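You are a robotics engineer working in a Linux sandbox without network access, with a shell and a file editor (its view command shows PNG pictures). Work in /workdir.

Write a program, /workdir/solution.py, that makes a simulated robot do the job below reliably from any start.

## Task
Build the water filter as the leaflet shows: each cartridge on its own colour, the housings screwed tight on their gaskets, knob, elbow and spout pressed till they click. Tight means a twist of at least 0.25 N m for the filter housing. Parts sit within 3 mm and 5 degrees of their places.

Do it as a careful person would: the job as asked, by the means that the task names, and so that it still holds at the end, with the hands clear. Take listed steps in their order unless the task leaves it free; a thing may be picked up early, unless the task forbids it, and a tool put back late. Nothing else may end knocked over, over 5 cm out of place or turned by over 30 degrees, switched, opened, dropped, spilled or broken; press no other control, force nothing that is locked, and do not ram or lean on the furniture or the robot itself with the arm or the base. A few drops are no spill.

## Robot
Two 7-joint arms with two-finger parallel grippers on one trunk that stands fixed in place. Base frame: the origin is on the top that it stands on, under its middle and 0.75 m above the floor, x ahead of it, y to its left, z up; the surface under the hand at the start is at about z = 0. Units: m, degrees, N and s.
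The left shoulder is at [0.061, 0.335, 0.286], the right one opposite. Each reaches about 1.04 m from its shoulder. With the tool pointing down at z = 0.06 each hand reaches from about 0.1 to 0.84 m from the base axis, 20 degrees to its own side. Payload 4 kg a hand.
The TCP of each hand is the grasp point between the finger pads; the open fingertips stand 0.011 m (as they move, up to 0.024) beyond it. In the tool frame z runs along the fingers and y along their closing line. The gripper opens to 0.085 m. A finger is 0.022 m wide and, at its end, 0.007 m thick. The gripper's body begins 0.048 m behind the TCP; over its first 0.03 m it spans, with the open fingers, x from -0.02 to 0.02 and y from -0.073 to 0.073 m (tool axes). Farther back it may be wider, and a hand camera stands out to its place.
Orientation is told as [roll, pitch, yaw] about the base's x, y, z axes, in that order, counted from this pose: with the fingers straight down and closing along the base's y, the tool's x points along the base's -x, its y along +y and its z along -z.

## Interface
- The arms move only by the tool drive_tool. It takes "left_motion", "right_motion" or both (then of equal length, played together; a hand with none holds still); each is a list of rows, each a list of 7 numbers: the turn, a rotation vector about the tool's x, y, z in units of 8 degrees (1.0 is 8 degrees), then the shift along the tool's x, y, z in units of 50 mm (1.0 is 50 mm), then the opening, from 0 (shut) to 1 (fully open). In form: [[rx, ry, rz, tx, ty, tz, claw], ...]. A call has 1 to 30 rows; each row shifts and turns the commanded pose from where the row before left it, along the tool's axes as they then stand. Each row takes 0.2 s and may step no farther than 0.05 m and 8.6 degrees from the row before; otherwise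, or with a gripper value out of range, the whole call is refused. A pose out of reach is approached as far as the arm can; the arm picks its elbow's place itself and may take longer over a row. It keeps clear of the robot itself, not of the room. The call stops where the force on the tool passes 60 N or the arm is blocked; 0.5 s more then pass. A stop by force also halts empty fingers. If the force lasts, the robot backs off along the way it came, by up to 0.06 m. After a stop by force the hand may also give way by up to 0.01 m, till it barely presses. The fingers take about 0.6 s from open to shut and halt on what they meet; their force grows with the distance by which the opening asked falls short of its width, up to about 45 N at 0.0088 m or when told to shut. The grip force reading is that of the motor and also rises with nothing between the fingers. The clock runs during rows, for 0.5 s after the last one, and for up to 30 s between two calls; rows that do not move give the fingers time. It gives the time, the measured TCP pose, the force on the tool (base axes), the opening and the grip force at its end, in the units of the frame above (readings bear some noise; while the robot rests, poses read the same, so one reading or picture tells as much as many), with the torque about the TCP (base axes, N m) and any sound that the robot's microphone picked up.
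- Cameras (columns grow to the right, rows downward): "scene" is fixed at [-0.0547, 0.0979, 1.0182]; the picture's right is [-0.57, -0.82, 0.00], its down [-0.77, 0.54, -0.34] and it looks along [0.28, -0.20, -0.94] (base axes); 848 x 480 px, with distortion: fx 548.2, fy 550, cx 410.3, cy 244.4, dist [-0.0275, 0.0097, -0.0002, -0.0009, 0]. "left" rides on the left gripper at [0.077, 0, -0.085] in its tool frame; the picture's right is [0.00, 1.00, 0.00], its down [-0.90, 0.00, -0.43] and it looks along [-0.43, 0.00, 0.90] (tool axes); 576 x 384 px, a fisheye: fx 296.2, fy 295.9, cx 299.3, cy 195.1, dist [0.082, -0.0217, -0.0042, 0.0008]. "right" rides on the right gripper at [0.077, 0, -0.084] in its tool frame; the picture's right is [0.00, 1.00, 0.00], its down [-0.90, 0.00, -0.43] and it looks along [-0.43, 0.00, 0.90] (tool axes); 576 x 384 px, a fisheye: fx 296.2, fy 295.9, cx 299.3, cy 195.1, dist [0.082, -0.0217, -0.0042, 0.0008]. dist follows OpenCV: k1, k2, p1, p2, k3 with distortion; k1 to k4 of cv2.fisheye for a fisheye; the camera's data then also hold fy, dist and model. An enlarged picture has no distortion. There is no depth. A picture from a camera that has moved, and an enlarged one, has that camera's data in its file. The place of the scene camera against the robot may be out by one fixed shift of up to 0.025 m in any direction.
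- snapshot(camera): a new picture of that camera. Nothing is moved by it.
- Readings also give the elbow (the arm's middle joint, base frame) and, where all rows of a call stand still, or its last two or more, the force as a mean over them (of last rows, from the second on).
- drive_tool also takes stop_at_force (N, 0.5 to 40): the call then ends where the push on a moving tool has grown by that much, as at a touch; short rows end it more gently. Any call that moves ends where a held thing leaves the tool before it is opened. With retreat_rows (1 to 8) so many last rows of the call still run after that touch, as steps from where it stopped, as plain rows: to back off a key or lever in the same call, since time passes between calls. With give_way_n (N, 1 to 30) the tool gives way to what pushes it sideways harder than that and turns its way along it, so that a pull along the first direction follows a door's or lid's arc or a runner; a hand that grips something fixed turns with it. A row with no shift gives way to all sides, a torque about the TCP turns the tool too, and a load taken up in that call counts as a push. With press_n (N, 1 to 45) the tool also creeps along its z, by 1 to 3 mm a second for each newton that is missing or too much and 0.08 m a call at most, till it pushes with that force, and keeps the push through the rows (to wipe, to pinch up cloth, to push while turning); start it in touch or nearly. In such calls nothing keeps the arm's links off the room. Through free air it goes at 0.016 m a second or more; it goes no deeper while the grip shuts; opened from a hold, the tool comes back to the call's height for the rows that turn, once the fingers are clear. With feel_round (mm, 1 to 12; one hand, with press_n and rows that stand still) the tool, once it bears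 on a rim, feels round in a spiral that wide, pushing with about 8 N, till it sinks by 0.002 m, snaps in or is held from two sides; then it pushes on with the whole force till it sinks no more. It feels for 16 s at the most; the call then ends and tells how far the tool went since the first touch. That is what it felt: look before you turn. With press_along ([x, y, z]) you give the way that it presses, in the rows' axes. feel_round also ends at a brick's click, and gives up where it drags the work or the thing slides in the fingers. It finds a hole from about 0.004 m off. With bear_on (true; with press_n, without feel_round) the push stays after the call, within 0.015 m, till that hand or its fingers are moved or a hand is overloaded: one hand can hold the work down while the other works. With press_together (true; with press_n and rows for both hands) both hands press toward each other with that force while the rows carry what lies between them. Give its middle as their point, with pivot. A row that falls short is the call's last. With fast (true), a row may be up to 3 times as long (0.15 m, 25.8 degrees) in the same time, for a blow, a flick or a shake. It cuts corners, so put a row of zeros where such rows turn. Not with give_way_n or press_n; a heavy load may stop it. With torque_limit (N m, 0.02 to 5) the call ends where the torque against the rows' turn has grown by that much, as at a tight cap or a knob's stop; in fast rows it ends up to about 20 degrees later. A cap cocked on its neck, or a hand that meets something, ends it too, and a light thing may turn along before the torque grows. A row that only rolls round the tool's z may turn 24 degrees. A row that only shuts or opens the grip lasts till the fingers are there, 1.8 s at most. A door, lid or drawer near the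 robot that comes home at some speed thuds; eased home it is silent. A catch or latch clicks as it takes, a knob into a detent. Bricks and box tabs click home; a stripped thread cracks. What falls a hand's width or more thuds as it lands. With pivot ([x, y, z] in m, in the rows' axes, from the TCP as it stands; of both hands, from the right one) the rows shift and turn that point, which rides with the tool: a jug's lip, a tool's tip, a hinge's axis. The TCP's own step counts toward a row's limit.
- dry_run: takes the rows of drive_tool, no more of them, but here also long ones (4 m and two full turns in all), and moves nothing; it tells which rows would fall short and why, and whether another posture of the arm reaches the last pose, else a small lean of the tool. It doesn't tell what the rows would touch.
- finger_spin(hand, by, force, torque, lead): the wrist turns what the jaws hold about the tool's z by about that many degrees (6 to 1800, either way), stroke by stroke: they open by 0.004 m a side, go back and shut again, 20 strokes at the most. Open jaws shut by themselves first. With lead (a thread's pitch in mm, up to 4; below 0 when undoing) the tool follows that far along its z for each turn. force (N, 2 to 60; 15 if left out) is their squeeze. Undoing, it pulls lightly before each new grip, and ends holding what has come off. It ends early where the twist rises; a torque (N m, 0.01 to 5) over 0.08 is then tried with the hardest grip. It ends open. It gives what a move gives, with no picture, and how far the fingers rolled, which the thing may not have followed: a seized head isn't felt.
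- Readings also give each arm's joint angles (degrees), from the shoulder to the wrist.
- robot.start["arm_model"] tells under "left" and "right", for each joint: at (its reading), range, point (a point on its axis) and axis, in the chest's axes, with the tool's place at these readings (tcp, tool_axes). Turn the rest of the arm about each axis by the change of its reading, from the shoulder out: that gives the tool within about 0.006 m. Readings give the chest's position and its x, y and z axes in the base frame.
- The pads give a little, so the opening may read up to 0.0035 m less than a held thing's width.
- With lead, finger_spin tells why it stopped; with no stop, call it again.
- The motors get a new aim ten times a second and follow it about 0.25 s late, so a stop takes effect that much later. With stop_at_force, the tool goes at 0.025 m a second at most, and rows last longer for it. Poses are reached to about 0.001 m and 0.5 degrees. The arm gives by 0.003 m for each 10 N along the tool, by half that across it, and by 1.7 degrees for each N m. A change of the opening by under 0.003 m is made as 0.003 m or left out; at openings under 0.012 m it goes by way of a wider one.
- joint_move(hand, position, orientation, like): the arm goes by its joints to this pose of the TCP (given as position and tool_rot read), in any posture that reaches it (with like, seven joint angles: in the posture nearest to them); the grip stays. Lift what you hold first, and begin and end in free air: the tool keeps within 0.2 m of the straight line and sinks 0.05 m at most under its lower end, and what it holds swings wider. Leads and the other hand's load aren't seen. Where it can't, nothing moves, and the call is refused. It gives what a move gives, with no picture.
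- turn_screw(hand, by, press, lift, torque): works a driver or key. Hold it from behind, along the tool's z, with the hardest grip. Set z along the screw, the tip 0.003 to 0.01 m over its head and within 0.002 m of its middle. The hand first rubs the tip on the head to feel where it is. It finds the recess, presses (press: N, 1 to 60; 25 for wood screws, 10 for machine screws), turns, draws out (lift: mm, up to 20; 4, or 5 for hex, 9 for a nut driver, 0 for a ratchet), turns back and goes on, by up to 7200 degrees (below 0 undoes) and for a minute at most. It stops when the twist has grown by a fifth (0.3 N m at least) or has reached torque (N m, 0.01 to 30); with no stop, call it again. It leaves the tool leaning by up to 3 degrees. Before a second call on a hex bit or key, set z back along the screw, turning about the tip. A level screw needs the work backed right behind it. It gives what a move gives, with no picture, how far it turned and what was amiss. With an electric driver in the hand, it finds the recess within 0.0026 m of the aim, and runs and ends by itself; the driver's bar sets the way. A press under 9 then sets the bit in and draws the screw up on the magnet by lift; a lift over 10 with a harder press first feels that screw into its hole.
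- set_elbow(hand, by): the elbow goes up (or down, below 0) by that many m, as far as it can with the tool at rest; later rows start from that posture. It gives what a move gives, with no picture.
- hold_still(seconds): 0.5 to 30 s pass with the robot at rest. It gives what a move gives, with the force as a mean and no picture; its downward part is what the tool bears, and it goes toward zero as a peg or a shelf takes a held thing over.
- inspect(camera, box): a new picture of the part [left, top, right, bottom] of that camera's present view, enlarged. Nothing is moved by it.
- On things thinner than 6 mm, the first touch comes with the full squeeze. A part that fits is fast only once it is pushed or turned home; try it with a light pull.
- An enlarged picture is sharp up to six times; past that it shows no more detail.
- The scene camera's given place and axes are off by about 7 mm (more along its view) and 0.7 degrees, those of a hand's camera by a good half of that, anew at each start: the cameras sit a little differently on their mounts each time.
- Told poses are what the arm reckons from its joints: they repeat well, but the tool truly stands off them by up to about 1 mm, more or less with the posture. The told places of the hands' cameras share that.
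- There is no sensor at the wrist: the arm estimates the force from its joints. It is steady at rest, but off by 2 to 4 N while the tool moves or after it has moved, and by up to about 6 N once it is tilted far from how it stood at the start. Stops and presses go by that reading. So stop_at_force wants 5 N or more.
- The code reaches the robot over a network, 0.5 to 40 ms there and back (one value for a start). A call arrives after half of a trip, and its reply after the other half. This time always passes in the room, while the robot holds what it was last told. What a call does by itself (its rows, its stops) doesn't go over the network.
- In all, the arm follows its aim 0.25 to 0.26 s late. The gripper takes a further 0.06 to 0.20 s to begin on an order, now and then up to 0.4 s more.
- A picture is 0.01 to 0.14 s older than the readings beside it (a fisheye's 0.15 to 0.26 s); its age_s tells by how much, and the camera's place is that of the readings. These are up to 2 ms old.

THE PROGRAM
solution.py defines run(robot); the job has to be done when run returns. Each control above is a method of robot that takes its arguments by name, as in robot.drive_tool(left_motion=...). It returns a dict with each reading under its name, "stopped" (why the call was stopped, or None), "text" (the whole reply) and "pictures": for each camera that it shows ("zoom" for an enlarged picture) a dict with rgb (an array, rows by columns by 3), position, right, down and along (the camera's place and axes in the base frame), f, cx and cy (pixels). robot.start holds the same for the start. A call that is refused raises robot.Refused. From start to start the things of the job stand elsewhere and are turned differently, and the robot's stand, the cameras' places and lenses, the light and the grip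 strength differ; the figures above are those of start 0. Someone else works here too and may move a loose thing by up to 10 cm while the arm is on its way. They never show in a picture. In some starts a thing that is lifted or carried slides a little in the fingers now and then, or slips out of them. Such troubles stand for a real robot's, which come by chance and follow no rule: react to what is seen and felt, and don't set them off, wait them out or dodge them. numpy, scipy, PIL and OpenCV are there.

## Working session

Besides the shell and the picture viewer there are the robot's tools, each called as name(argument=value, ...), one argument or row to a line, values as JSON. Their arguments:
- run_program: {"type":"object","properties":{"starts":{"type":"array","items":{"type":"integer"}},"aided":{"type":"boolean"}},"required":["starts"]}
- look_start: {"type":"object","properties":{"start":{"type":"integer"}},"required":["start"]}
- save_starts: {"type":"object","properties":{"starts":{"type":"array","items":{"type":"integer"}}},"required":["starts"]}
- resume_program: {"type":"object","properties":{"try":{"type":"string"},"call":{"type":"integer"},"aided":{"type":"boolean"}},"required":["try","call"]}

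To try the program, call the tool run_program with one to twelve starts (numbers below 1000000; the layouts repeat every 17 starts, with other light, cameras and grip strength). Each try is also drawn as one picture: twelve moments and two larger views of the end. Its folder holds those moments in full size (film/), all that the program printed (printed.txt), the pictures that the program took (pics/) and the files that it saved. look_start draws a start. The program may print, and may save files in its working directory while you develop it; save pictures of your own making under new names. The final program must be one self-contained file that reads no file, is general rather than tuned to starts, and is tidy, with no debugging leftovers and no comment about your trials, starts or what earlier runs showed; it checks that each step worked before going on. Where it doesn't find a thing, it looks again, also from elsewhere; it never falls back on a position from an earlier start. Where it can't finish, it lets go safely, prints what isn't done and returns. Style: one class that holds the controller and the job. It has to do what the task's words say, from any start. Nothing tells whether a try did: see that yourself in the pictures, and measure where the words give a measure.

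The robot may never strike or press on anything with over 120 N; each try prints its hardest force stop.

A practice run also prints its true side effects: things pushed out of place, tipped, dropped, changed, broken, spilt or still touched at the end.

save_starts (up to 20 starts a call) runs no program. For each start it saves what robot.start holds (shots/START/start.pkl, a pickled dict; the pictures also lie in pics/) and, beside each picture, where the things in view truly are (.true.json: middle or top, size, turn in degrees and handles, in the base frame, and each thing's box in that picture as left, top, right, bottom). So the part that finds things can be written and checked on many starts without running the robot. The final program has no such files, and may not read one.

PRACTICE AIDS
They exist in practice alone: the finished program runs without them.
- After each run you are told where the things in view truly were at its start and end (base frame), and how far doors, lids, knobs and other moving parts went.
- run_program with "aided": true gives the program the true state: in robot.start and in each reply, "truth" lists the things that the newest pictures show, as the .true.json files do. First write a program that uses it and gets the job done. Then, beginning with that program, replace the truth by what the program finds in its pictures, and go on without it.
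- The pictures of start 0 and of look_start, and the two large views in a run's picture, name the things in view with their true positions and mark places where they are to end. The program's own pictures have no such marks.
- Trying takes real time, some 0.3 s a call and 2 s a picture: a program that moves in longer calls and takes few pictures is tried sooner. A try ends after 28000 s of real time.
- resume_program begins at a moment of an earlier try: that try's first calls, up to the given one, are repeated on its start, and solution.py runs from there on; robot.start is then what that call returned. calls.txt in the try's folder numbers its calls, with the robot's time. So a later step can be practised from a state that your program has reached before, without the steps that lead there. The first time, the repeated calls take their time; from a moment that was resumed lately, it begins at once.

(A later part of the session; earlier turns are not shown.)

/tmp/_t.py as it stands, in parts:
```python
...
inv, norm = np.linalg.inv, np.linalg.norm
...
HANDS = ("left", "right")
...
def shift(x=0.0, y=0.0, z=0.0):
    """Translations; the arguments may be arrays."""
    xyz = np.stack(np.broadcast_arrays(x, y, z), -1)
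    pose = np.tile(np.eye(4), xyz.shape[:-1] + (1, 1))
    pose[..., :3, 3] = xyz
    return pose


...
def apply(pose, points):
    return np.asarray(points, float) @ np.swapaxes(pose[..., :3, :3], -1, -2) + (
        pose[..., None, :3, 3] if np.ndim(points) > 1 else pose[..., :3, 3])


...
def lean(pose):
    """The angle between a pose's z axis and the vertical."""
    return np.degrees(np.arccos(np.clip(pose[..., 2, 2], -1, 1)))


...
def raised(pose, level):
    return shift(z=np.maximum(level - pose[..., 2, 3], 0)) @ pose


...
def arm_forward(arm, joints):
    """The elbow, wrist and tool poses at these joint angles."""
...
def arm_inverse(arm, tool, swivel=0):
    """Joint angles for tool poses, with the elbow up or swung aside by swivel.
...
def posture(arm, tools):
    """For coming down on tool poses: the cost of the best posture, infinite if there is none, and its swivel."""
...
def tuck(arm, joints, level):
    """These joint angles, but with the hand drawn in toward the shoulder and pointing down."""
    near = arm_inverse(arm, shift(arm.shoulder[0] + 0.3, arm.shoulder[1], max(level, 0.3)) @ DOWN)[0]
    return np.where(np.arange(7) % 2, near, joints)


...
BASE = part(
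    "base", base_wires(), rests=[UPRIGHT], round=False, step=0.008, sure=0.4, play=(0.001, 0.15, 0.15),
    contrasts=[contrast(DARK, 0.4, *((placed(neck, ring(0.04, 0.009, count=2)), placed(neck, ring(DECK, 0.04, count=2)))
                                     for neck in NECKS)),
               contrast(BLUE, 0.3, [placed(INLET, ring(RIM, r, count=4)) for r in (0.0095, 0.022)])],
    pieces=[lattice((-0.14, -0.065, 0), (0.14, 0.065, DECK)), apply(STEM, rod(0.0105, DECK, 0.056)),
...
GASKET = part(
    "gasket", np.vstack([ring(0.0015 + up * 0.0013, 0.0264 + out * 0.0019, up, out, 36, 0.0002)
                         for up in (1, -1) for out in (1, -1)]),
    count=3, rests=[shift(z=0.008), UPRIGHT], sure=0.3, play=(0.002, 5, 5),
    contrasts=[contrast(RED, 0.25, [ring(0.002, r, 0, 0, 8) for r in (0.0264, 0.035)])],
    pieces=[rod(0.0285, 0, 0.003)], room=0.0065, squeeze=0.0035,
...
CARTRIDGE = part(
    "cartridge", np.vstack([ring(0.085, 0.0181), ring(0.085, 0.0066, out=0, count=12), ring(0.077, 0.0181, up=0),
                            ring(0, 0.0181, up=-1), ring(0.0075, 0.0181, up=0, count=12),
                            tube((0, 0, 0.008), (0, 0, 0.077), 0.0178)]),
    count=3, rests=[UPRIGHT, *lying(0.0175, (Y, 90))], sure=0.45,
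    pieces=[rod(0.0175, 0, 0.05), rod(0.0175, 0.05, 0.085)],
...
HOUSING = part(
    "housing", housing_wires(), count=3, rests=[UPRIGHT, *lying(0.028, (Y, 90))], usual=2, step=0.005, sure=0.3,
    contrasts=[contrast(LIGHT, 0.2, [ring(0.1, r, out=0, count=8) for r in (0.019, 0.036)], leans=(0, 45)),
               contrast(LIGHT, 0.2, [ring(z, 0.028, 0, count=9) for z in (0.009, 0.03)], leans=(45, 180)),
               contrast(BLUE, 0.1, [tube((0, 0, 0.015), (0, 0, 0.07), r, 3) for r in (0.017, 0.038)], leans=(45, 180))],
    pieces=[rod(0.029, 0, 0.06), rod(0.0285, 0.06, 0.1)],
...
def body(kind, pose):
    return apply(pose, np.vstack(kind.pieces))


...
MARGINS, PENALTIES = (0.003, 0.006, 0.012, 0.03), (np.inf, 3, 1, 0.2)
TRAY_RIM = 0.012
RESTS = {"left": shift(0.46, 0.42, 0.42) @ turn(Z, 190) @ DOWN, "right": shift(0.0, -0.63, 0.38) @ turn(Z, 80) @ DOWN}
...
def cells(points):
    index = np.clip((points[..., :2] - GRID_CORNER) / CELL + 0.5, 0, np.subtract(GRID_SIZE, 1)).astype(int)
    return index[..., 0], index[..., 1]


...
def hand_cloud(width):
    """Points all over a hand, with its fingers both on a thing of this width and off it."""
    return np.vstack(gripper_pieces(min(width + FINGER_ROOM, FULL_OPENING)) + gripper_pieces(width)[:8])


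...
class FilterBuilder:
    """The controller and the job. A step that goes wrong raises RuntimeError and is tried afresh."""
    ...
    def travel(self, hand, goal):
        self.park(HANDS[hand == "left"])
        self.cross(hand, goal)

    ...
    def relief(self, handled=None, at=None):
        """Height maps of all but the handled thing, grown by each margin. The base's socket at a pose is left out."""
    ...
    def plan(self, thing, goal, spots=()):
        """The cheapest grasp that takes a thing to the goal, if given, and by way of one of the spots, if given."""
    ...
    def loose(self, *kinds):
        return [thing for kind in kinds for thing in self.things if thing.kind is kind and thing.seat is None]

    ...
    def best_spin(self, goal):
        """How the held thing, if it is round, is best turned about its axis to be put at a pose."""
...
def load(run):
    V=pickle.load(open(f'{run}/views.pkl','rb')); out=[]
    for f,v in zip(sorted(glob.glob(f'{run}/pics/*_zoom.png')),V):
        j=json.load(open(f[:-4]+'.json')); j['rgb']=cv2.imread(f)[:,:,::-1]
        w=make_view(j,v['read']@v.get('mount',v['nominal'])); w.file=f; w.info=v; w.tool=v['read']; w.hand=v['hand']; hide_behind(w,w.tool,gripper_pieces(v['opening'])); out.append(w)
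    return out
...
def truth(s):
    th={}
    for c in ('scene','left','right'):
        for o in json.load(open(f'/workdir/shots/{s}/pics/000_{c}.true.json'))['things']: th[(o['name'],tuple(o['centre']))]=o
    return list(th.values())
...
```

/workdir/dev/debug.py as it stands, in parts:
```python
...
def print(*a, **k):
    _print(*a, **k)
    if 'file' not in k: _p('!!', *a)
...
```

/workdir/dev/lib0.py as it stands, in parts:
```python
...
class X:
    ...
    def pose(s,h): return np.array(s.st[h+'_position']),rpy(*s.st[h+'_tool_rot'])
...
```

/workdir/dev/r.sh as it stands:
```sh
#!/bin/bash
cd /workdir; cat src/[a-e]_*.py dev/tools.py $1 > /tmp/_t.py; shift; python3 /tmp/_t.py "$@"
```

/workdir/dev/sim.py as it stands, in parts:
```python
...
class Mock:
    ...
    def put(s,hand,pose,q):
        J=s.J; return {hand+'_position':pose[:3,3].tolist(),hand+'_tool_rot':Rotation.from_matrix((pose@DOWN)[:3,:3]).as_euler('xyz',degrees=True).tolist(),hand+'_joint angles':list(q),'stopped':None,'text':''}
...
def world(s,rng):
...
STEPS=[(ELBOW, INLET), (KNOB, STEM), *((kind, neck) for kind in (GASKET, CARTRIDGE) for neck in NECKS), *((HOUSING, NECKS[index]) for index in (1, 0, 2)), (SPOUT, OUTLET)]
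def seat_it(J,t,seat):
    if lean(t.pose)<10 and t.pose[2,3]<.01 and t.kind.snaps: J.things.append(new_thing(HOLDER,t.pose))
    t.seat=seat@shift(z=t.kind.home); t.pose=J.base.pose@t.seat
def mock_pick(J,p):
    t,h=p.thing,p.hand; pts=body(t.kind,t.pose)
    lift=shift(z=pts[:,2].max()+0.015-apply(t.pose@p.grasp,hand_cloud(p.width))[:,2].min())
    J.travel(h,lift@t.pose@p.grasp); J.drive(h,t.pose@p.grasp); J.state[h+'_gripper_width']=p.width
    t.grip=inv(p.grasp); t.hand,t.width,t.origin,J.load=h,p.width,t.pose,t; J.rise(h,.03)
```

View /workdir/runs/021_start9/film.png

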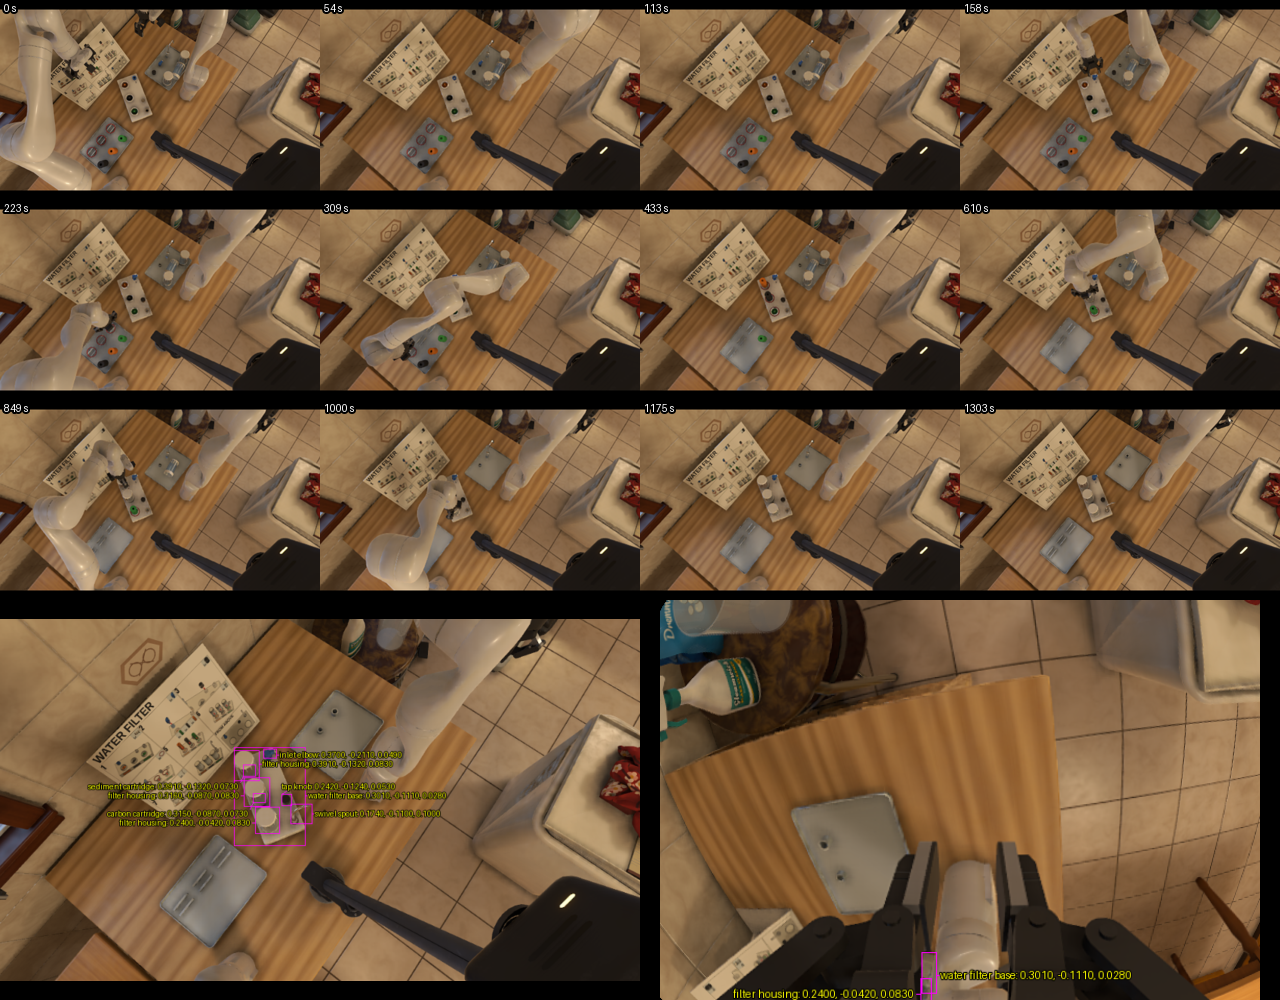

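```bash
cd /workdir; cat > /tmp/l.py <<'E'
for s in range(17):
    T=truth(s)
    print(s, ' '.join('%s(%.2f,%.2f%s)'%(o['name'].split()[-1][:4],*o['centre'][:2],' L' if o.get('tilt',0)>45 else '') for o in T if o['name'].split()[-1] in ('base','housing','spout','tray')), 'yaw', [round(o['yaw']) for o in T if o['name'].endswith('base')])
print(set(o['name'] for s in range(17) for o in truth(s)))
E
dev/r.sh /tmp/l.py
```

```text
0 base(0.33,-0.08) hous(0.25,-0.27) hous(0.25,-0.35) hous(0.29,-0.44 L) spou(0.35,-0.44) tray(0.30,-0.35) tray(0.30,0.26) yaw [14]
1 base(0.30,-0.21) hous(0.20,-0.42) hous(0.09,-0.48 L) hous(0.23,-0.50 L) spou(0.30,-0.59) tray(0.26,-0.51) yaw [-160]
2 base(0.29,-0.19) hous(0.20,-0.42) hous(0.09,-0.55 L) hous(0.23,-0.59 L) spou(0.30,-0.59) tray(0.26,0.10) yaw [-99]
3 base(0.37,-0.14) hous(0.25,-0.37) hous(0.16,-0.47 L) hous(0.25,-0.54) spou(0.35,-0.54) tray(0.30,-0.46) yaw [-36]
4 base(0.34,-0.20) hous(0.25,-0.42) hous(0.16,-0.52 L) hous(0.29,-0.60 L) spou(0.35,-0.59) tray(0.30,-0.51) tray(0.30,0.10) yaw [49]
5 base(0.36,-0.12) hous(0.25,-0.36) hous(0.26,-0.45) hous(0.17,-0.59 L) spou(0.37,-0.53) tray(0.31,-0.45) yaw [24]
6 base(0.35,-0.18) hous(0.20,-0.42) hous(0.07,-0.45 L) hous(0.25,-0.55 L) spou(0.30,-0.59) tray(0.25,0.11) yaw [-90]
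7 base(0.38,-0.15) hous(0.26,-0.36) hous(0.25,-0.45) hous(0.29,-0.52 L) spou(0.35,-0.53) tray(0.31,-0.45) yaw [-91]
8 base(0.31,-0.19) hous(0.20,-0.41) hous(0.01,-0.43 L) hous(0.09,-0.64 L) spou(0.31,-0.58) tray(0.26,-0.50) tray(0.25,0.10) yaw [-93]
9 base(0.30,-0.11) hous(0.20,-0.32) hous(0.19,-0.41 L) hous(0.20,-0.49) spou(0.30,-0.49) tray(0.26,-0.41) yaw [148]
10 base(0.38,-0.16) hous(0.25,-0.37) hous(0.25,-0.48 L) hous(0.17,-0.60 L) spou(0.35,-0.54) tray(0.30,-0.46) yaw [-94]
11 base(0.30,-0.19) hous(0.20,-0.42) hous(0.10,-0.54 L) hous(0.22,-0.54 L) spou(0.30,-0.59) tray(0.26,-0.51) yaw [25]
12 base(0.36,-0.20) hous(0.25,-0.37) hous(0.15,-0.48 L) hous(0.31,-0.50 L) spou(0.35,-0.54) tray(0.30,-0.46) tray(0.30,0.18) yaw [10]
13 base(0.41,-0.14) hous(0.25,-0.37) hous(0.25,-0.46) hous(0.24,-0.61 L) spou(0.35,-0.54) tray(0.30,-0.46) yaw [-84]
14 base(0.29,-0.21) hous(0.21,-0.41) hous(0.09,-0.54 L) hous(0.25,-0.59 L) spou(0.31,-0.57) tray(0.26,-0.49) tray(0.25,0.12) yaw [33]
15 base(0.27,-0.20) hous(0.15,-0.42) hous(0.14,-0.52 L) hous(0.11,-0.68 L) spou(0.26,-0.59) tray(0.20,-0.51) yaw [115]
16 base(0.33,-0.10) hous(0.25,-0.37) hous(0.14,-0.45 L) hous(0.27,-0.47 L) spou(0.35,-0.54) tray(0.30,-0.46) yaw [171]
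{'housing gasket', 'spray bottle trigger', 'sediment cartridge', 'swivel spout', 'water filter leaflet', 'mineral cartridge', 'filter housing tray', 'water filter base', 'tap knob', 'carbon cartridge', 'filter cartridge tray', 'filter housing', 'inlet elbow'}
```

```bash
cd /workdir; grep -n "INSTALL" runs/021_start9/log.txt | tail -5; awk '/INSTALL housing/{n++} n>=3' runs/021_start9/log.txt | grep -v " f l \| f r " | cut -c1-190 | head -120
```

```text
315: 427.1 INSTALL cartridge
348: 473.2 INSTALL housing
429: 680.7 INSTALL housing
501: 868.8 INSTALL housing
631:1232.4 INSTALL spout
 868.8 INSTALL housing
 868.8   plan housing right cost 4.8 tilt 42 w 0.055 [ 0.186  -0.4084  0.0313] lean 90 
 870.6       . d l 1 [390.3, -132.3, 180.5] F [0.6, -1.0, -1.7] T -0.02 w 0.0698 q [2, -55] 
 874.3       . j l 0 [459.7, 420.2, 420.0] F [0.7, -0.4, -0.7] T -0.12 w 0.0698 q [3, 4] 
 876.6       . j r 0 [193.6, -449.1, 159.7] F [3.0, -2.2, 1.8] T 0.19 w 0.0701 q [0, -10] 
 877.7       . d r 3 [192.8, -448.9, 97.3] F [3.2, -0.4, 4.7] T 0.29 w 0.0701 q [0, -7] 
 878.8    follow housing #90 0.00 False d (0.0 0.0 0.0|0.0 0.0 0.0)
 878.8 !! housing: the housing isn't where it was
 878.8   survey
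 880.3       . d r 3 [193.2, -449.0, 160.3] F [0.9, 1.0, 0.9] T -0.05 w 0.0701 q [1, -9] 
 883.8       . j r 0 [175.3, -399.2, 347.0] F [3.5, -1.3, 2.1] T 0.1 w 0.0701 q [0, -2] 
 885.1       . d r 3 [175.3, -399.2, 347.0] F [3.5, -1.4, 2.1] T 0.1 w 0.0849 q [0, -2] 
 886.2   found housing [ 0.2291 -0.4002  0.0313] lean 90 0.45 
 886.2   plan housing right cost 6.4 tilt 34 w 0.055 [ 0.2291 -0.4002  0.0313] lean 90 
 896.2       . j r 0 [229.1, -400.2, 180.2] F [3.1, -0.9, 2.4] T 0.19 w 0.0849 q [-63, 129] 
 897.5       . d r 4 [229.6, -400.7, 97.5] F [3.0, -0.3, 3.4] T 0.24 w 0.0849 q [-52, 126] 
 899.0       . d r 3 [229.6, -400.7, 97.5] F [3.3, -0.2, 3.2] T 0.28 w 0.0701 q [-52, 126] 
 900.1    follow housing #91 0.43 True d (0.3 -0.4 0.8|-0.3 -0.1 -0.1)
 901.1       . d r 1 [229.1, -401.2, 98.8] F [2.6, -0.4, 1.6] T 0.14 w 0.0701 q [-52, 125] 
 901.1       . settled (-0.3 -0.4 -0.3|0.1 -0.1 0.0)
 904.0       . d r 12 [229.2, -400.2, 42.1] F [0.2, -0.4, 4.0] T 0.02 w 0.0701 q [-44, 123] 8 
 905.0    follow housing #92 0.50 True d (-0.2 0.3 -0.3|0.5 0.1 0.3)
 906.0       . d r 1 [229.4, -400.6, 40.9] F [1.2, -0.5, 2.3] T 0.08 w 0.0701 q [-44, 123] 
 906.0       . settled (-0.4 0.1 0.5|-0.3 0.0 0.1)
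 907.5       . d r 3 [229.2, -400.5, 41.1] F [1.9, -0.9, 2.7] T 0.08 w 0.0561 q [-44, 123] 
 909.3       . d r 6 [229.3, -400.6, 71.0] F [2.1, 0.0, 1.3] T 0.05 w 0.0561 q [-49, 124] 20 
 909.3   insert
 911.7       . d r 8 [228.4, -400.1, 259.7] F [2.4, 1.1, -1.7] T 0.14 w 0.0561 q [-72, 133] 
 916.7       . j r 0 [298.3, -292.8, 215.0] F [0.3, -2.0, 1.9] T 0.03 w 0.0561 q [-36, 82] 
 921.7       . j r 0 [234.5, -35.6, 260.1] F [-0.7, -1.1, 2.6] T 0.3 w 0.0561 q [-2, 31] 
 923.1       . d r 4 [234.2, -36.3, 184.3] F [0.8, -0.7, 1.1] T 0.14 w 0.0561 q [-2, 24] 
 924.2    load #93 0.48 d (-0.1 -0.0 0.2|0.0 0.0 -0.0)
 924.2    follow base #94 0.65 True d (-0.4 -0.3 0.0|0.0 0.0 0.1)
 925.3       . d r 1 [233.1, -35.9, 185.4] F [0.7, 0.6, 1.2] T 0.01 w 0.0561 q [-2, 25] 
 925.3       . settled (-0.1 -0.3 -0.4|0.1 -0.2 -0.2)
 929.2       . d r 17 [232.9, -35.8, 102.9] F [1.5, -0.2, 1.5] T 0.07 w 0.0561 q [-2, 19] 8 
 930.2    load #95 0.49 d (-0.3 -0.1 0.2|-0.1 -0.4 0.1)
 930.2    follow base #96 0.48 True d (0.0 -0.1 0.2|0.0 0.0 -0.3)
 931.4       . d r 1 [234.5, -36.0, 102.9] F [-0.9, 0.8, 1.3] T 0.19 w 0.0561 q [-2, 19] 
 931.4       . settled (0.1 0.0 0.6|0.2 -0.1 0.0)
 934.3       . d r 12 [234.0, -35.5, 92.6] F [-0.4, -1.9, 1.9] T 0.33 w 0.0561 q [-2, 18] 7 
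 935.6       . d r 3 [233.9, -35.4, 91.7] F [0.4, 0.4, 2.2] T 0.19 w 0.0701 q [-2, 18] 
 936.8       . d r 3 [233.7, -35.4, 122.4] F [-0.5, -1.1, -0.4] T 0.24 w 0.0701 q [-1, 21] 
 937.8    follow base #97 0.48 True d (-0.3 0.2 0.1|-0.0 0.0 -0.0)
 937.8    examine #98 0.55 (0.4 0.1 42.4|0.0 -0.3 0.0) lean 0.3 False
 937.8   screw
 939.7       . d r 4 [233.8, -35.5, 200.5] F [0.3, -0.4, 2.6] T 0.07 w 0.0701 q [-2, 26] 
 943.2       . j r 0 [385.8, -303.6, 250.0] F [-2.2, -0.9, 3.3] T 0.36 w 0.0701 q [-1, 18] 
 946.7       . j r 0 [268.2, -567.0, 308.8] F [2.7, 0.3, 1.7] T 0.11 w 0.0701 q [0, 10] 
 950.1       . j r 0 [-0.4, -629.4, 379.7] F [2.2, -0.2, 2.2] T 0.2 w 0.0701 q [14, 1] 
 955.8       . j l 0 [239.5, -43.5, 199.9] F [0.3, -0.1, 0.2] T 0.09 w 0.0698 q [-2, -94] 
 956.5       . d l 1 [238.9, -42.4, 177.6] F [0.7, 0.4, -1.2] T -0.04 w 0.0698 q [-2, -95] 
 957.5    follow housing #99 0.61 True d (-0.1 -0.2 -2.0|0.0 -0.2 -0.0)
 958.5       . d l 1 [239.6, -42.8, 175.3] F [0.4, 0.5, -0.6] T 0.08 w 0.0698 q [-2, -94] 
 958.5       . settled (0.4 -0.1 0.3|-0.2 -0.0 0.1)
 960.9       . d l 9 [238.8, -43.4, 134.8] F [-0.1, 0.2, -0.8] T 0.1 w 0.0698 q [-2, -94] 8 
 961.9    follow housing #100 0.58 True d (-0.2 0.0 0.3|0.0 0.0 0.0)
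 961.9       . settled (-0.4 0.1 0.0|0.2 -0.1 0.1)
 975.0       . d l 21 [238.1, -43.5, 134.3] F [0.8, -0.4, -0.6] T 0.08 w 0.0691 q [2, -92] 
 987.8       . d l 21 [238.8, -43.6, 133.5] F [0.3, 0.5, -0.8] T -0.01 w 0.0701 q [3, -92] 
1000.4       . d l 20 [239.1, -43.2, 132.4] F [0.2, -0.7, -0.7] T -0.05 w 0.0698 q [3, -91] 
1012.9       . d l 21 [239.4, -43.4, 132.0] F [0.3, -0.5, 0.1] T 0.08 w 0.0691 q [4, -91] 
1025.6       . d l 20 [238.6, -43.9, 131.4] F [0.9, -1.7, 0.9] T -0.04 w 0.0701 q [4, -91] 
1038.4       . d l 21 [238.9, -42.9, 130.8] F [1.1, -0.3, -0.6] T 0.16 w 0.0698 q [4, -91] 
1051.0       . d l 20 [238.0, -43.1, 129.5] F [0.7, -0.4, 0.1] T 0.25 w 0.0698 q [4, -90] 
1064.0       . d l 21 [239.4, -43.6, 129.1] F [0.5, -0.5, 0.2] T -0.12 w 0.0701 q [4, -89] 
1076.8       . d l 21 [238.9, -43.5, 129.0] F [0.7, -0.6, -0.7] T -0.14 w 0.0698 q [5, -90] 
1089.8       . d l 3 [238.1, -43.0, 128.2] F [0.3, -0.3, 0.0] T 0.12 w 0.0691 q [3, -84] 
1091.0       . d l 3 [237.9, -42.6, 158.9] F [0.9, -1.1, -1.0] T -0.02 w 0.0691 q [3, -85] 
1092.0    follow base #101 0.60 True d (3.9 -0.0 0.2|-0.0 -0.0 -0.0)
1092.0    examine #102 0.53 (3.8 1.3 31.6|-0.0 0.2 -0.0) lean 0.2 True
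1092.0 !! housing: the housing doesn't sit right
1092.0   screw
1093.3       . d l 1 [238.3, -43.1, 179.9] F [1.0, -0.6, -0.9] T -0.02 w 0.0691 q [3, -85] 
1098.5       . j l 0 [459.8, 420.5, 420.4] F [0.3, 0.0, 0.1] T 0.11 w 0.0691 q [1, 3] 
1101.4       . j r 0 [279.0, -575.3, 311.6] F [0.8, -0.2, 1.6] T 0.08 w 0.0701 q [5, -25] 
1104.3       . j r 0 [399.4, -301.0, 244.1] F [1.8, -0.4, 2.4] T -0.03 w 0.0701 q [3, -52] 
1107.1       . j r 0 [239.4, -41.7, 179.8] F [2.2, 0.7, 1.8] T -0.02 w 0.0701 q [-1, -79] 
1107.9       . d r 1 [240.3, -43.6, 167.2] F [0.7, 0.0, 4.4] T 0.08 w 0.0701 q [-1, -79] 
1108.9    follow housing #103 0.56 True d (-0.9 0.7 0.2|-0.0 -0.2 -0.0)
1109.9       . d r 1 [238.7, -41.2, 166.5] F [2.6, 0.1, 3.0] T 0.09 w 0.0701 q [-1, -80] 
1110.7       . d r 1 [239.0, -41.3, 168.0] F [0.8, 1.1, 1.7] T 0.09 w 0.0701 q [-1, -80] 
1111.4       . d r 1 [239.0, -41.1, 166.6] F [-0.3, 0.4, 2.0] T 0.09 w 0.0701 q [-1, -80] 
1111.4       . settled (0.1 -0.5 0.7|-0.1 0.1 -0.1)
1113.7       . d r 9 [238.0, -42.9, 126.0] F [0.2, -1.5, 5.7] T 0.08 w 0.0701 q [-1, -79] 8 
1114.8    follow housing #104 0.57 True d (0.1 0.3 0.1|-0.0 0.0 -0.0)
1115.8       . d r 1 [239.2, -41.5, 126.6] F [0.5, -0.2, 4.6] T 0.05 w 0.0701 q [-1, -79] 
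1115.8       . settled (0.4 0.1 -0.3|0.1 -0.3 0.1)
1131.4       . d r 20 [239.4, -42.5, 126.8] F [-0.1, -0.8, 3.0] T 0.06 w 0.0698 q [-1, -79] 
1146.2       . d r 21 [239.3, -41.8, 127.7] F [2.0, -0.5, 2.2] T 0.02 w 0.0691 q [-1, -79] 
1161.1       . d r 21 [239.8, -42.3, 128.4] F [0.0, -0.1, 3.9] T -0.01 w 0.0701 q [-1, -78] 
1162.3       . d r 3 [239.9, -42.2, 128.3] F [0.0, -0.1, 3.8] T -0.01 w 0.0701 q [-1, -78] 
1163.4       . d r 3 [239.7, -42.1, 159.0] F [1.1, -0.9, 3.5] T -0.04 w 0.0701 q [-1, -78] 
1164.4    follow base #105 0.74 True d (-3.9 1.2 -0.4|0.0 0.0 0.1)
1164.4    examine #106 0.57 (0.4 -0.3 35.7|-0.2 0.3 -0.0) lean 0.3 False
1164.4   screw
1165.9       . d r 2 [239.6, -42.2, 199.9] F [0.9, -0.7, 0.4] T -0.13 w 0.0701 q [-1, -78] 
1169.0       . j r 0 [398.3, -302.7, 257.5] F [2.0, 0.5, 3.4] T -0.01 w 0.0701 q [0, -51] 
1172.1       . j r 0 [278.4, -575.3, 318.4] F [1.9, 1.9, 3.0] T -0.02 w 0.0701 q [7, -25] 
1175.3       . j r 0 [-0.3, -630.0, 380.0] F [3.0, 1.3, 1.2] T 0.01 w 0.0701 q [6, 2] 
1181.0       . j l 0 [239.3, -41.2, 200.1] F [0.7, -1.9, 0.5] T -0.09 w 0.0691 q [-1, -94] 
1181.9       . d l 2 [240.0, -41.8, 170.1] F [-0.7, -0.4, 0.0] T 0.24 w 0.0691 q [-1, -94] 
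1182.9    follow housing #107 0.58 True d (-0.1 -0.6 -1.0|0.2 -0.2 -0.0)
1183.9       . d l 1 [239.2, -42.3, 169.4] F [0.1, 0.1, -0.4] T 0.13 w 0.0691 q [-1, -94] 
1183.9       . settled (-0.1 -0.0 0.4|0.1 0.1 -0.3)
1186.2       . d l 9 [239.7, -42.3, 128.9] F [0.5, -0.9, -0.5] T 0.17 w 0.0691 q [-1, -94] 8 
1187.3    follow housing #108 0.58 True d (0.1 -0.1 0.2|0.0 -0.0 0.0)
1187.3       . settled (0.3 0.1 -0.3|-0.3 -0.3 0.1)
1200.2       . d l 20 [239.8, -42.8, 127.9] F [0.9, -0.4, -0.7] T -0.05 w 0.0701 q [3, -92] 
1213.0       . d l 21 [239.7, -42.7, 127.4] F [0.5, -0.6, -0.9] T 0.05 w 0.0698 q [3, -91] 
1230.2       . d l 3 [239.8, -42.0, 126.9] F [0.4, -0.7, -0.6] T 0.06 w 0.0698 q [-12, -42] 
1231.4       . d l 3 [239.8, -41.9, 157.1] F [1.0, 0.0, -0.2] T 0.2 w 0.0698 q [-13, -41] 
1232.4    follow base #109 0.66 True d (0.4 -0.4 -0.1|0.0 -0.0 -0.1)
1232.4    examine #110 0.55 (0.5 -0.1 32.5|-0.0 0.2 -0.0) lean 0.2 True
1232.4 INSTALL spout
1232.4   plan spout right cost 1.4 tilt 0 w 0.009 [ 0.3055 -0.4874  0.0723] lean 2 
1233.7       . d l 1 [240.0, -41.6, 180.4] F [1.2, -0.1, -0.5] T 0.0 w 0.0698 q [-13, -40] 
1237.4       . j l 0 [460.0, 420.4, 420.5] F [0.1, -0.8, -0.6] T -0.01 w 0.0698 q [1, 4] 
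1244.4       . j r 0 [304.2, -469.0, 200.0] F [1.7, -0.7, 2.5] T -0.04 w 0.0701 q [-6, 122] 
1245.1       . d r 1 [304.4, -469.7, 183.4] F [1.4, -1.4, 2.9] T 0.02 w 0.0701 q [1, 125] 
```

```bash
cd /workdir; ls runs; grep -l "slipped" runs/*/printed.txt; for f in $(grep -l "slipped" runs/*/log.txt); do echo == $f; grep -B7 -A6 "slipped" $f | cut -c1-200 | head -40; done
```

```text
002_start2
003_start2
004_start2
005_start2
006_start2
007_start2
008_start2
009_start2
010_start0
010_start15
010_start8
011_start0
011_start11
011_start15
011_start8
012_start18
012_start21
012_start26
012_start29
013_start7
014_start7
015_start1
015_start3
015_start4
015_start7
016_start2
017_start3
017_start4
017_start7
018_start3
018_start4
018_start9
019_start9
020_start9
021_start12
021_start3
021_start4
021_start9
022_start4
runs/015_start1/printed.txt
runs/015_start7/printed.txt
== runs/015_start1/log.txt
 181.0    follow base #14 0.00 False d (0.0 0.0 0.0|0.0 0.0 0.0)
 181.0   find_base
 182.3       . d r 2 [413.0, -209.3, 140.0] F [-0.1, 0.2, -1.7] T 0.02 w 0.018 q [-2, 92] 
 187.6       . j r 0 [286.5, -213.9, 340.3] F [0.3, -0.6, -0.5] T 0.04 w 0.018 q [0, 1] 
 188.6 !! elbow: the base has moved
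 188.6   insert
 193.0       . d r 3 [314.1, -206.4, 314.9] F [0.6, -0.9, -0.5] T 0.11 w 0.032 q [5, 18] 
 193.0 !! elbow: it slipped out of the fingers
 193.0   survey
 196.6       . j r 0 [292.5, -511.1, 347.2] F [-0.6, 1.6, -0.4] T 0.01 w 0.032 q [7, 9] 
 200.1       . j r 0 [-0.4, -629.7, 379.7] F [0.8, 0.4, 0.5] T 0.09 w 0.032 q [17, 1] 
 202.7       . j l 0 [506.5, 110.6, 383.4] F [0.8, 0.3, 0.2] T 0.02 w 0.0851 q [-1, 1] 
 205.1       . j l 0 [303.7, -196.9, 341.7] F [1.6, 0.3, -0.6] T -0.19 w 0.0851 q [-2, 0] 
 206.1   found elbow [ 0.2483 -0.2257  0.0514] lean 0 0.49 
== runs/015_start7/log.txt
 291.4       . settled (0.4 -0.2 0.5|0.2 0.1 0.0)
 292.8       . d l 3 [359.2, 214.4, 36.0] F [0.4, 0.6, -0.5] T -0.07 w 0.0207 q [1, -60] 6 stopped in row 3 (left hand): the force on the tool changed by as much as was asked; the commanded pose now l
 294.3       . d l 3 [359.3, 214.5, 36.7] F [1.3, 0.9, 1.6] T -0.02 w 0.0063 q [1, -60] 
 296.2       . d l 7 [358.7, 214.1, 66.1] F [-0.1, -0.3, -0.3] T 0.0 w 0.0063 q [1, -60] 20 
 296.2   insert
 297.4       . d l 3 [358.4, 214.4, 120.2] F [0.0, 0.4, 0.7] T -0.09 w 0.0063 q [2, -60] 
 300.8       . d l 3 [395.6, 150.2, 123.8] F [-0.1, 0.2, 0.5] T -0.03 w 0.0207 q [0, -48] 
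 300.8 !! gasket: it slipped out of the fingers
 300.8   survey
 304.1       . j l 0 [372.9, 180.3, 340.9] F [-0.7, 0.1, -1.4] T -0.11 w 0.0207 q [-3, 1] 
 305.8       . d l 3 [372.9, 180.4, 340.9] F [-0.7, 0.4, -1.3] T -0.15 w 0.0851 q [-3, 1] 
 306.8   found gasket [0.3777 0.19   0.0118] lean 0 0.77 
 306.8   plan gasket left cost 0.5 tilt 0 w 0.006 [0.3777 0.19   0.0118] lean 0 
 310.2       . j l 0 [355.5, 177.5, 59.4] F [0.1, 0.6, -0.2] T -0.03 w 0.0851 q [0, 32] 
```

```bash
cd /workdir; cat > /tmp/rt.py <<'E'
import collections
def one(s,seed):
    rng=np.random.default_rng(100*seed+s); J=world(s,rng); out=[]
    for kind,seat in STEPS:
        goal=J.base.pose@seat@shift(z=kind.mouth if kind is GASKET else kind.home)
        c=J.loose(kind)
        if kind in (GASKET,CARTRIDGE):
            seat_it(J,c[0],seat); continue
        p=min((J.plan(t,goal) for t in c),key=lambda p:p.cost); t=p.thing; msg=''
        if kind is HOUSING and lean(t.pose)>45 and np.isfinite(p.cost):
            try:
                mock_pick(J,p); spin=J.best_spin(goal); n=len(J.robot.log)
                tool=J.base.pose@seat@shift(z=kind.hover)@spin@inv(t.grip)
                J.travel(p.hand,tool); L=J.robot.log[n:]
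                top=max(arm_forward(J.arms[h],b)[2][2,3] for h,a,b in L)
                msg='legs %d top %.2f dq %d puttilt %d camup %d'%(len(L),top,max(abs(a-b).max() for h,a,b in L),180-lean(tool),tool[2,0]>0)
            except RuntimeError as e: msg='!!'+str(e)
            J.load=None
            out.append('[%s %.1f %s]'%(p.hand[0],p.cost,msg))
        elif not p.cost<6: out.append('[%s cost %.1f]'%(kind.name,p.cost))
        seat_it(J,t,seat)
        for h in HANDS: J.state.update(J.robot.put(h,RESTS[h],arm_inverse(J.arms[h],RESTS[h])[0]))
    print(s,seed,*out,flush=True)
for s in range(17): one(s,int(sys.argv[1]))
E
cat dev/sim.py /tmp/rt.py > /tmp/rt2.py; time (dev/r.sh /tmp/rt2.py 0)
```

```text
0 0 [l 3.9 legs 1 top 0.28 dq 78 puttilt 56 camup 0]
1 0 [elbow cost 8.1] [r 5.9 legs 2 top 0.26 dq 80 puttilt 48 camup 1] [r 7.6 !!there is no free way for the right hand]
2 0 [r 8.9 !!there is no free way for the right hand] [r 14.2 legs 3 top 0.26 dq 16 puttilt 79 camup 1]
3 0 [r 4.9 legs 2 top 0.28 dq 54 puttilt 39 camup 1]
4 0 [r 4.9 legs 1 top 0.24 dq 111 puttilt 63 camup 0] [r 5.1 legs 1 top 0.22 dq 173 puttilt 55 camup 0]
5 0 [r 4.8 legs 1 top 0.24 dq 136 puttilt 48 camup 1]
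6 0 [r 4.3 legs 2 top 0.30 dq 81 puttilt 39 camup 1] [r 5.8 legs 1 top 0.40 dq 156 puttilt 48 camup 1]
7 0 [r 12.5 legs 3 top 0.26 dq 49 puttilt 79 camup 1]
8 0 [r 4.5 legs 2 top 0.28 dq 74 puttilt 55 camup 0] [r 13.9 legs 2 top 0.44 dq 112 puttilt 79 camup 1]
9 0 [r 6.0 legs 2 top 0.42 dq 98 puttilt 39 camup 1]
10 0 [r 5.7 !!there is no free way for the right hand] [r 7.4 legs 2 top 0.26 dq 38 puttilt 72 camup 0]
11 0 [elbow cost 6.9] [r 7.1 legs 1 top 0.24 dq 97 puttilt 72 camup 0] [r 7.6 legs 1 top 0.28 dq 167 puttilt 31 camup 0]
12 0 [r 11.8 legs 2 top 0.30 dq 38 puttilt 72 camup 0] [r 12.8 legs 1 top 0.24 dq 106 puttilt 79 camup 1]
13 0 [r 5.2 legs 2 top 0.26 dq 59 puttilt 55 camup 1]
14 0 [elbow cost 10.7] [r 5.6 legs 1 top 0.22 dq 132 puttilt 56 camup 0] [r 8.7 legs 3 top 0.26 dq 49 puttilt 80 camup 0]
15 0 [r 5.1 legs 1 top 0.26 dq 173 puttilt 48 camup 0] [r 5.3 legs 2 top 0.30 dq 96 puttilt 63 camup 1]
16 0 [r 5.4 legs 2 top 0.39 dq 74 puttilt 39 camup 1] [l 7.5 !!there is no free way for the left hand]
real	1m18.776s
user	1m55.492s
sys	0m3.281s
```

```bash
cd /workdir; cat > /tmp/dbg.py <<'E'
oc=FilterBuilder.cross
def cross(self,hand,goal):
    try: return oc(self,hand,goal)
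    except RuntimeError:
        arm, start, heights = self.arms[hand], self.tool(hand), self.relief(self.load)[-1]
        cloud = hand_cloud(self.state[hand + "_gripper_width"])
        cloud = np.vstack([cloud, body(self.load.kind, self.load.grip)[::11]])
        swivels = posture(arm, np.array([start, goal]))[1]
        print('start',start[:3,3],start[:3,2],'goal',goal[:3,3],goal[:3,2],swivels,'front',body(BASE,self.base.pose)[:,0].max())
        for level in (.22,.28,.34,.4,.5):
            (first, last), room = arm_inverse(arm, raised(np.array([start, goal]), level), swivels)
            print(level,first.round(),last.round(),room.round())
            for route in ([first,last],[first, tuck(arm, (first + last) / 2, level), last]):
                T=arm_forward(arm, np.linspace(route[:-1], route[1:], 60))[2]
                points = apply(T, cloud); d=points[..., 2] - np.maximum(heights[cells(points)], TRAY_RIM + MARGINS[-1])
                i=np.unravel_index(d.argmin(),d.shape); print('   ',d.min().round(3),i[:2],points[i],'tcp',T[i[:2]][:3,3])
        raise
FilterBuilder.cross=cross
E
cat dev/sim.py /tmp/dbg.py /tmp/rt.py | sed 's/for s in range(17): one/for s in (1,2,10,16): one/' > /tmp/rt2.py; dev/r.sh /tmp/rt2.py 0
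```

```text
start [ 0.2237 -0.5036  0.0727] [-0.4173  0.1342 -0.8988] goal [ 0.2001 -0.2018  0.1836] [ 0.3074 -0.8446 -0.4384] [-30   0] front 0.4497882762261956
0.22 [  11.   28.   66.  112.  -10.   78. -137.] [ 83.  35.  -0. 116.  24.  90.  12.] [26. 27.]
    -0.719 (np.int64(59), np.int64(0)) [0.077  0.0057 0.3107] tcp [ 0.2001 -0.2018  0.22  ]
    -0.719 (np.int64(59), np.int64(1)) [0.077  0.0057 0.3107] tcp [ 0.2001 -0.2018  0.22  ]
0.28 [  17.   25.   74.  105.   -7.   88. -137.] [ 83.  27.  -0. 113.  24. 100.  17.] [26. 17.]
    -0.659 (np.int64(59), np.int64(0)) [0.077  0.0057 0.3707] tcp [ 0.2001 -0.2018  0.28  ]
    -0.659 (np.int64(59), np.int64(1)) [0.077  0.0057 0.3707] tcp [ 0.2001 -0.2018  0.28  ]
0.34 [  21.   22.   80.   97.   -4.   98. -136.] [ 83.  21.  -0. 109.  25. 109.  21.] [19.  8.]
    -0.599 (np.int64(59), np.int64(0)) [0.077  0.0057 0.4307] tcp [ 0.2001 -0.2018  0.34  ]
    -0.599 (np.int64(59), np.int64(1)) [0.077  0.0057 0.4307] tcp [ 0.2001 -0.2018  0.34  ]
0.4 [  23.   20.   82.   88.   -2.  109. -136.] [ 83.  16.  -0. 103.  27. 119.  27.] [ 8. -2.]
    -0.539 (np.int64(59), np.int64(0)) [0.077  0.0057 0.4907] tcp [ 0.2001 -0.2018  0.4   ]
    -0.539 (np.int64(59), np.int64(1)) [0.077  0.0057 0.4907] tcp [ 0.2001 -0.2018  0.4   ]
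0.5 [  15.   18.   77.   68.    1.  126. -133.] [ 83.  12.  -0.  90.  34. 134.  38.] [ -9. -17.]
    -0.439 (np.int64(59), np.int64(0)) [0.077  0.0057 0.5907] tcp [ 0.2001 -0.2018  0.5   ]
    -0.439 (np.int64(59), np.int64(1)) [0.077  0.0057 0.5907] tcp [ 0.2001 -0.2018  0.5   ]
1 0 [elbow cost 8.1] [r 5.9 legs 2 top 0.26 dq 80 puttilt 48 camup 1] [r 7.6 !!there is no free way for the right hand]
start [ 0.2195 -0.5611  0.073 ] [-0.2692 -0.2667 -0.9254] goal [ 0.2677 -0.0936  0.2193] [ 0.7084 -0.6841 -0.1736] [0 0] front 0.3761005672443163
0.22 [-31.   6.  -0. 124.  25.  59. -54.] [ 91.  49.  -0. 106.  44.  98.  17.] [21. 19.]
    -0.793 (np.int64(59), np.int64(0)) [0.0729 0.0323 0.2374] tcp [ 0.2677 -0.0936  0.22  ]
    -0.793 (np.int64(59), np.int64(1)) [0.0729 0.0323 0.2374] tcp [ 0.2677 -0.0936  0.22  ]
0.28 [-31.   0.  -0. 116.  23.  71. -48.] [ 91.  42.  -0. 106.  45. 103.  23.] [29. 14.]
    -0.733 (np.int64(59), np.int64(0)) [0.0729 0.0323 0.2974] tcp [ 0.2677 -0.0936  0.28  ]
    -0.733 (np.int64(59), np.int64(1)) [0.0729 0.0323 0.2974] tcp [ 0.2677 -0.0936  0.28  ]
0.34 [-31.  -3.  -0. 107.  22.  82. -44.] [ 91.  35.  -0. 104.  47. 109.  29.] [35.  8.]
    -0.673 (np.int64(59), np.int64(0)) [0.0729 0.0323 0.3574] tcp [ 0.2677 -0.0936  0.34  ]
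    -0.673 (np.int64(59), np.int64(1)) [0.0729 0.0323 0.3574] tcp [ 0.2677 -0.0936  0.34  ]
0.4 [-31.  -4.  -0.  97.  22.  92. -40.] [ 91.  29.  -0. 100.  50. 116.  37.] [25.  1.]
    -0.613 (np.int64(59), np.int64(0)) [0.0729 0.0323 0.4174] tcp [ 0.2677 -0.0936  0.4   ]
    -0.613 (np.int64(59), np.int64(1)) [0.0729 0.0323 0.4174] tcp [ 0.2677 -0.0936  0.4   ]
0.5 [-31.  -3.  -0.  78.  23. 109. -33.] [ 91.  22.  -0.  91.  58. 125.  53.] [ 8. -8.]
    -0.513 (np.int64(59), np.int64(0)) [0.0729 0.0323 0.5174] tcp [ 0.2677 -0.0936  0.5   ]
    -0.513 (np.int64(59), np.int64(1)) [0.0729 0.0323 0.5174] tcp [ 0.2677 -0.0936  0.5   ]
2 0 [r 8.9 !!there is no free way for the right hand] [r 14.2 legs 3 top 0.26 dq 16 puttilt 79 camup 1]
start [ 0.2457 -0.4776  0.0727] [-0.4217  0.1196 -0.8988] goal [ 0.3499 -0.0681  0.1836] [ 0.7861 -0.4357 -0.4384] [-30   0] front 0.45560756959106613
0.22 [  16.   28.   66.  111.  -11.   79. -140.] [ 83.  35.  -0. 115.  58.  78.  28.] [23. 30.]
    -0.697 (np.int64(59), np.int64(0)) [0.0598 0.0523 0.3329] tcp [ 0.3499 -0.0681  0.22  ]
    -0.697 (np.int64(59), np.int64(1)) [0.0598 0.0523 0.3329] tcp [ 0.3499 -0.0681  0.22  ]
0.28 [  22.   25.   73.  105.   -8.   89. -140.] [ 83.  28.  -0. 112.  57.  83.  37.] [23. 33.]
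    -0.637 (np.int64(59), np.int64(0)) [0.0598 0.0523 0.3929] tcp [ 0.3499 -0.0681  0.28  ]
    -0.637 (np.int64(59), np.int64(1)) [0.0598 0.0523 0.3929] tcp [ 0.3499 -0.0681  0.28  ]
0.34 [  26.   22.   79.   97.   -6.  100. -140.] [ 83.  22.  -0. 108.  56.  89.  45.] [17. 28.]
    -0.577 (np.int64(59), np.int64(0)) [0.0598 0.0523 0.4529] tcp [ 0.3499 -0.0681  0.34  ]
    -0.577 (np.int64(59), np.int64(1)) [0.0598 0.0523 0.4529] tcp [ 0.3499 -0.0681  0.34  ]
0.4 [  28.   20.   81.   87.   -3.  110. -140.] [ 83.  17.  -0. 102.  57.  95.  54.] [ 7. 22.]
    -0.517 (np.int64(59), np.int64(0)) [0.0598 0.0523 0.5129] tcp [ 0.3499 -0.0681  0.4   ]
    -0.517 (np.int64(59), np.int64(1)) [0.0598 0.0523 0.5129] tcp [ 0.3499 -0.0681  0.4   ]
0.5 [  20.   18.   76.   68.   -0.  128. -138.] [ 83.  12.  -0.  89.  59. 104.  70.] [-11.  13.]
    -0.417 (np.int64(59), np.int64(0)) [0.0598 0.0523 0.6129] tcp [ 0.3499 -0.0681  0.5   ]
    -0.417 (np.int64(59), np.int64(1)) [0.0598 0.0523 0.6129] tcp [ 0.3499 -0.0681  0.5   ]
10 0 [r 5.7 !!there is no free way for the right hand] [r 7.4 legs 2 top 0.26 dq 38 puttilt 72 camup 0]
start [ 0.2718 -0.4703  0.072 ] [ 0.2679 -0.4636 -0.8446] goal [ 0.2402 -0.0655  0.1836] [ 0.864   0.2477 -0.4384] [0 0] front 0.48144460791093435
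0.22 [ 79.  58.   0.  37.  12.  54. -63.] [101.  42.   0.  99.  54.  85.  35.] [17. 32.]
    -0.812 (np.int64(59), np.int64(0)) [ 0.0222 -0.076   0.2179] tcp [ 0.2402 -0.0655  0.22  ]
    -0.812 (np.int64(59), np.int64(1)) [ 0.0222 -0.076   0.2179] tcp [ 0.2402 -0.0655  0.22  ]
0.28 [ 79.  58.   0.  26.  11.  65. -61.] [101.  36.   0.  96.  54.  90.  42.] [ 6. 27.]
    -0.752 (np.int64(59), np.int64(0)) [ 0.0222 -0.076   0.2779] tcp [ 0.2402 -0.0655  0.28  ]
    -0.752 (np.int64(59), np.int64(1)) [ 0.0222 -0.076   0.2779] tcp [ 0.2402 -0.0655  0.28  ]
0.34 [ 79.  65.   0.   0.  10.  84. -57.] [101.  31.   0.  92.  54.  96.  49.] [-20.  21.]
    -0.692 (np.int64(59), np.int64(0)) [ 0.0222 -0.076   0.3379] tcp [ 0.2402 -0.0655  0.34  ]
    -0.692 (np.int64(59), np.int64(1)) [ 0.0222 -0.076   0.3379] tcp [ 0.2402 -0.0655  0.34  ]
0.4 [ 79.  61.   0.   0.  10.  88. -56.] [101.  27.   0.  86.  55. 101.  57.] [-20.  16.]
    -0.632 (np.int64(59), np.int64(0)) [ 0.0222 -0.076   0.3979] tcp [ 0.2402 -0.0655  0.4   ]
    -0.632 (np.int64(59), np.int64(1)) [ 0.0222 -0.076   0.3979] tcp [ 0.2402 -0.0655  0.4   ]
0.5 [ 79.  55.   0.   0.  10.  94. -55.] [101.  24.   0.  73.  59. 110.  72.] [-20.   7.]
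    -0.532 (np.int64(59), np.int64(0)) [ 0.0222 -0.076   0.4979] tcp [ 0.2402 -0.0655  0.5   ]
    -0.532 (np.int64(59), np.int64(1)) [ 0.0222 -0.076   0.4979] tcp [ 0.2402 -0.0655  0.5   ]
16 0 [r 5.4 legs 2 top 0.39 dq 74 puttilt 39 camup 1] [l 7.5 !!there is no free way for the left hand]
```

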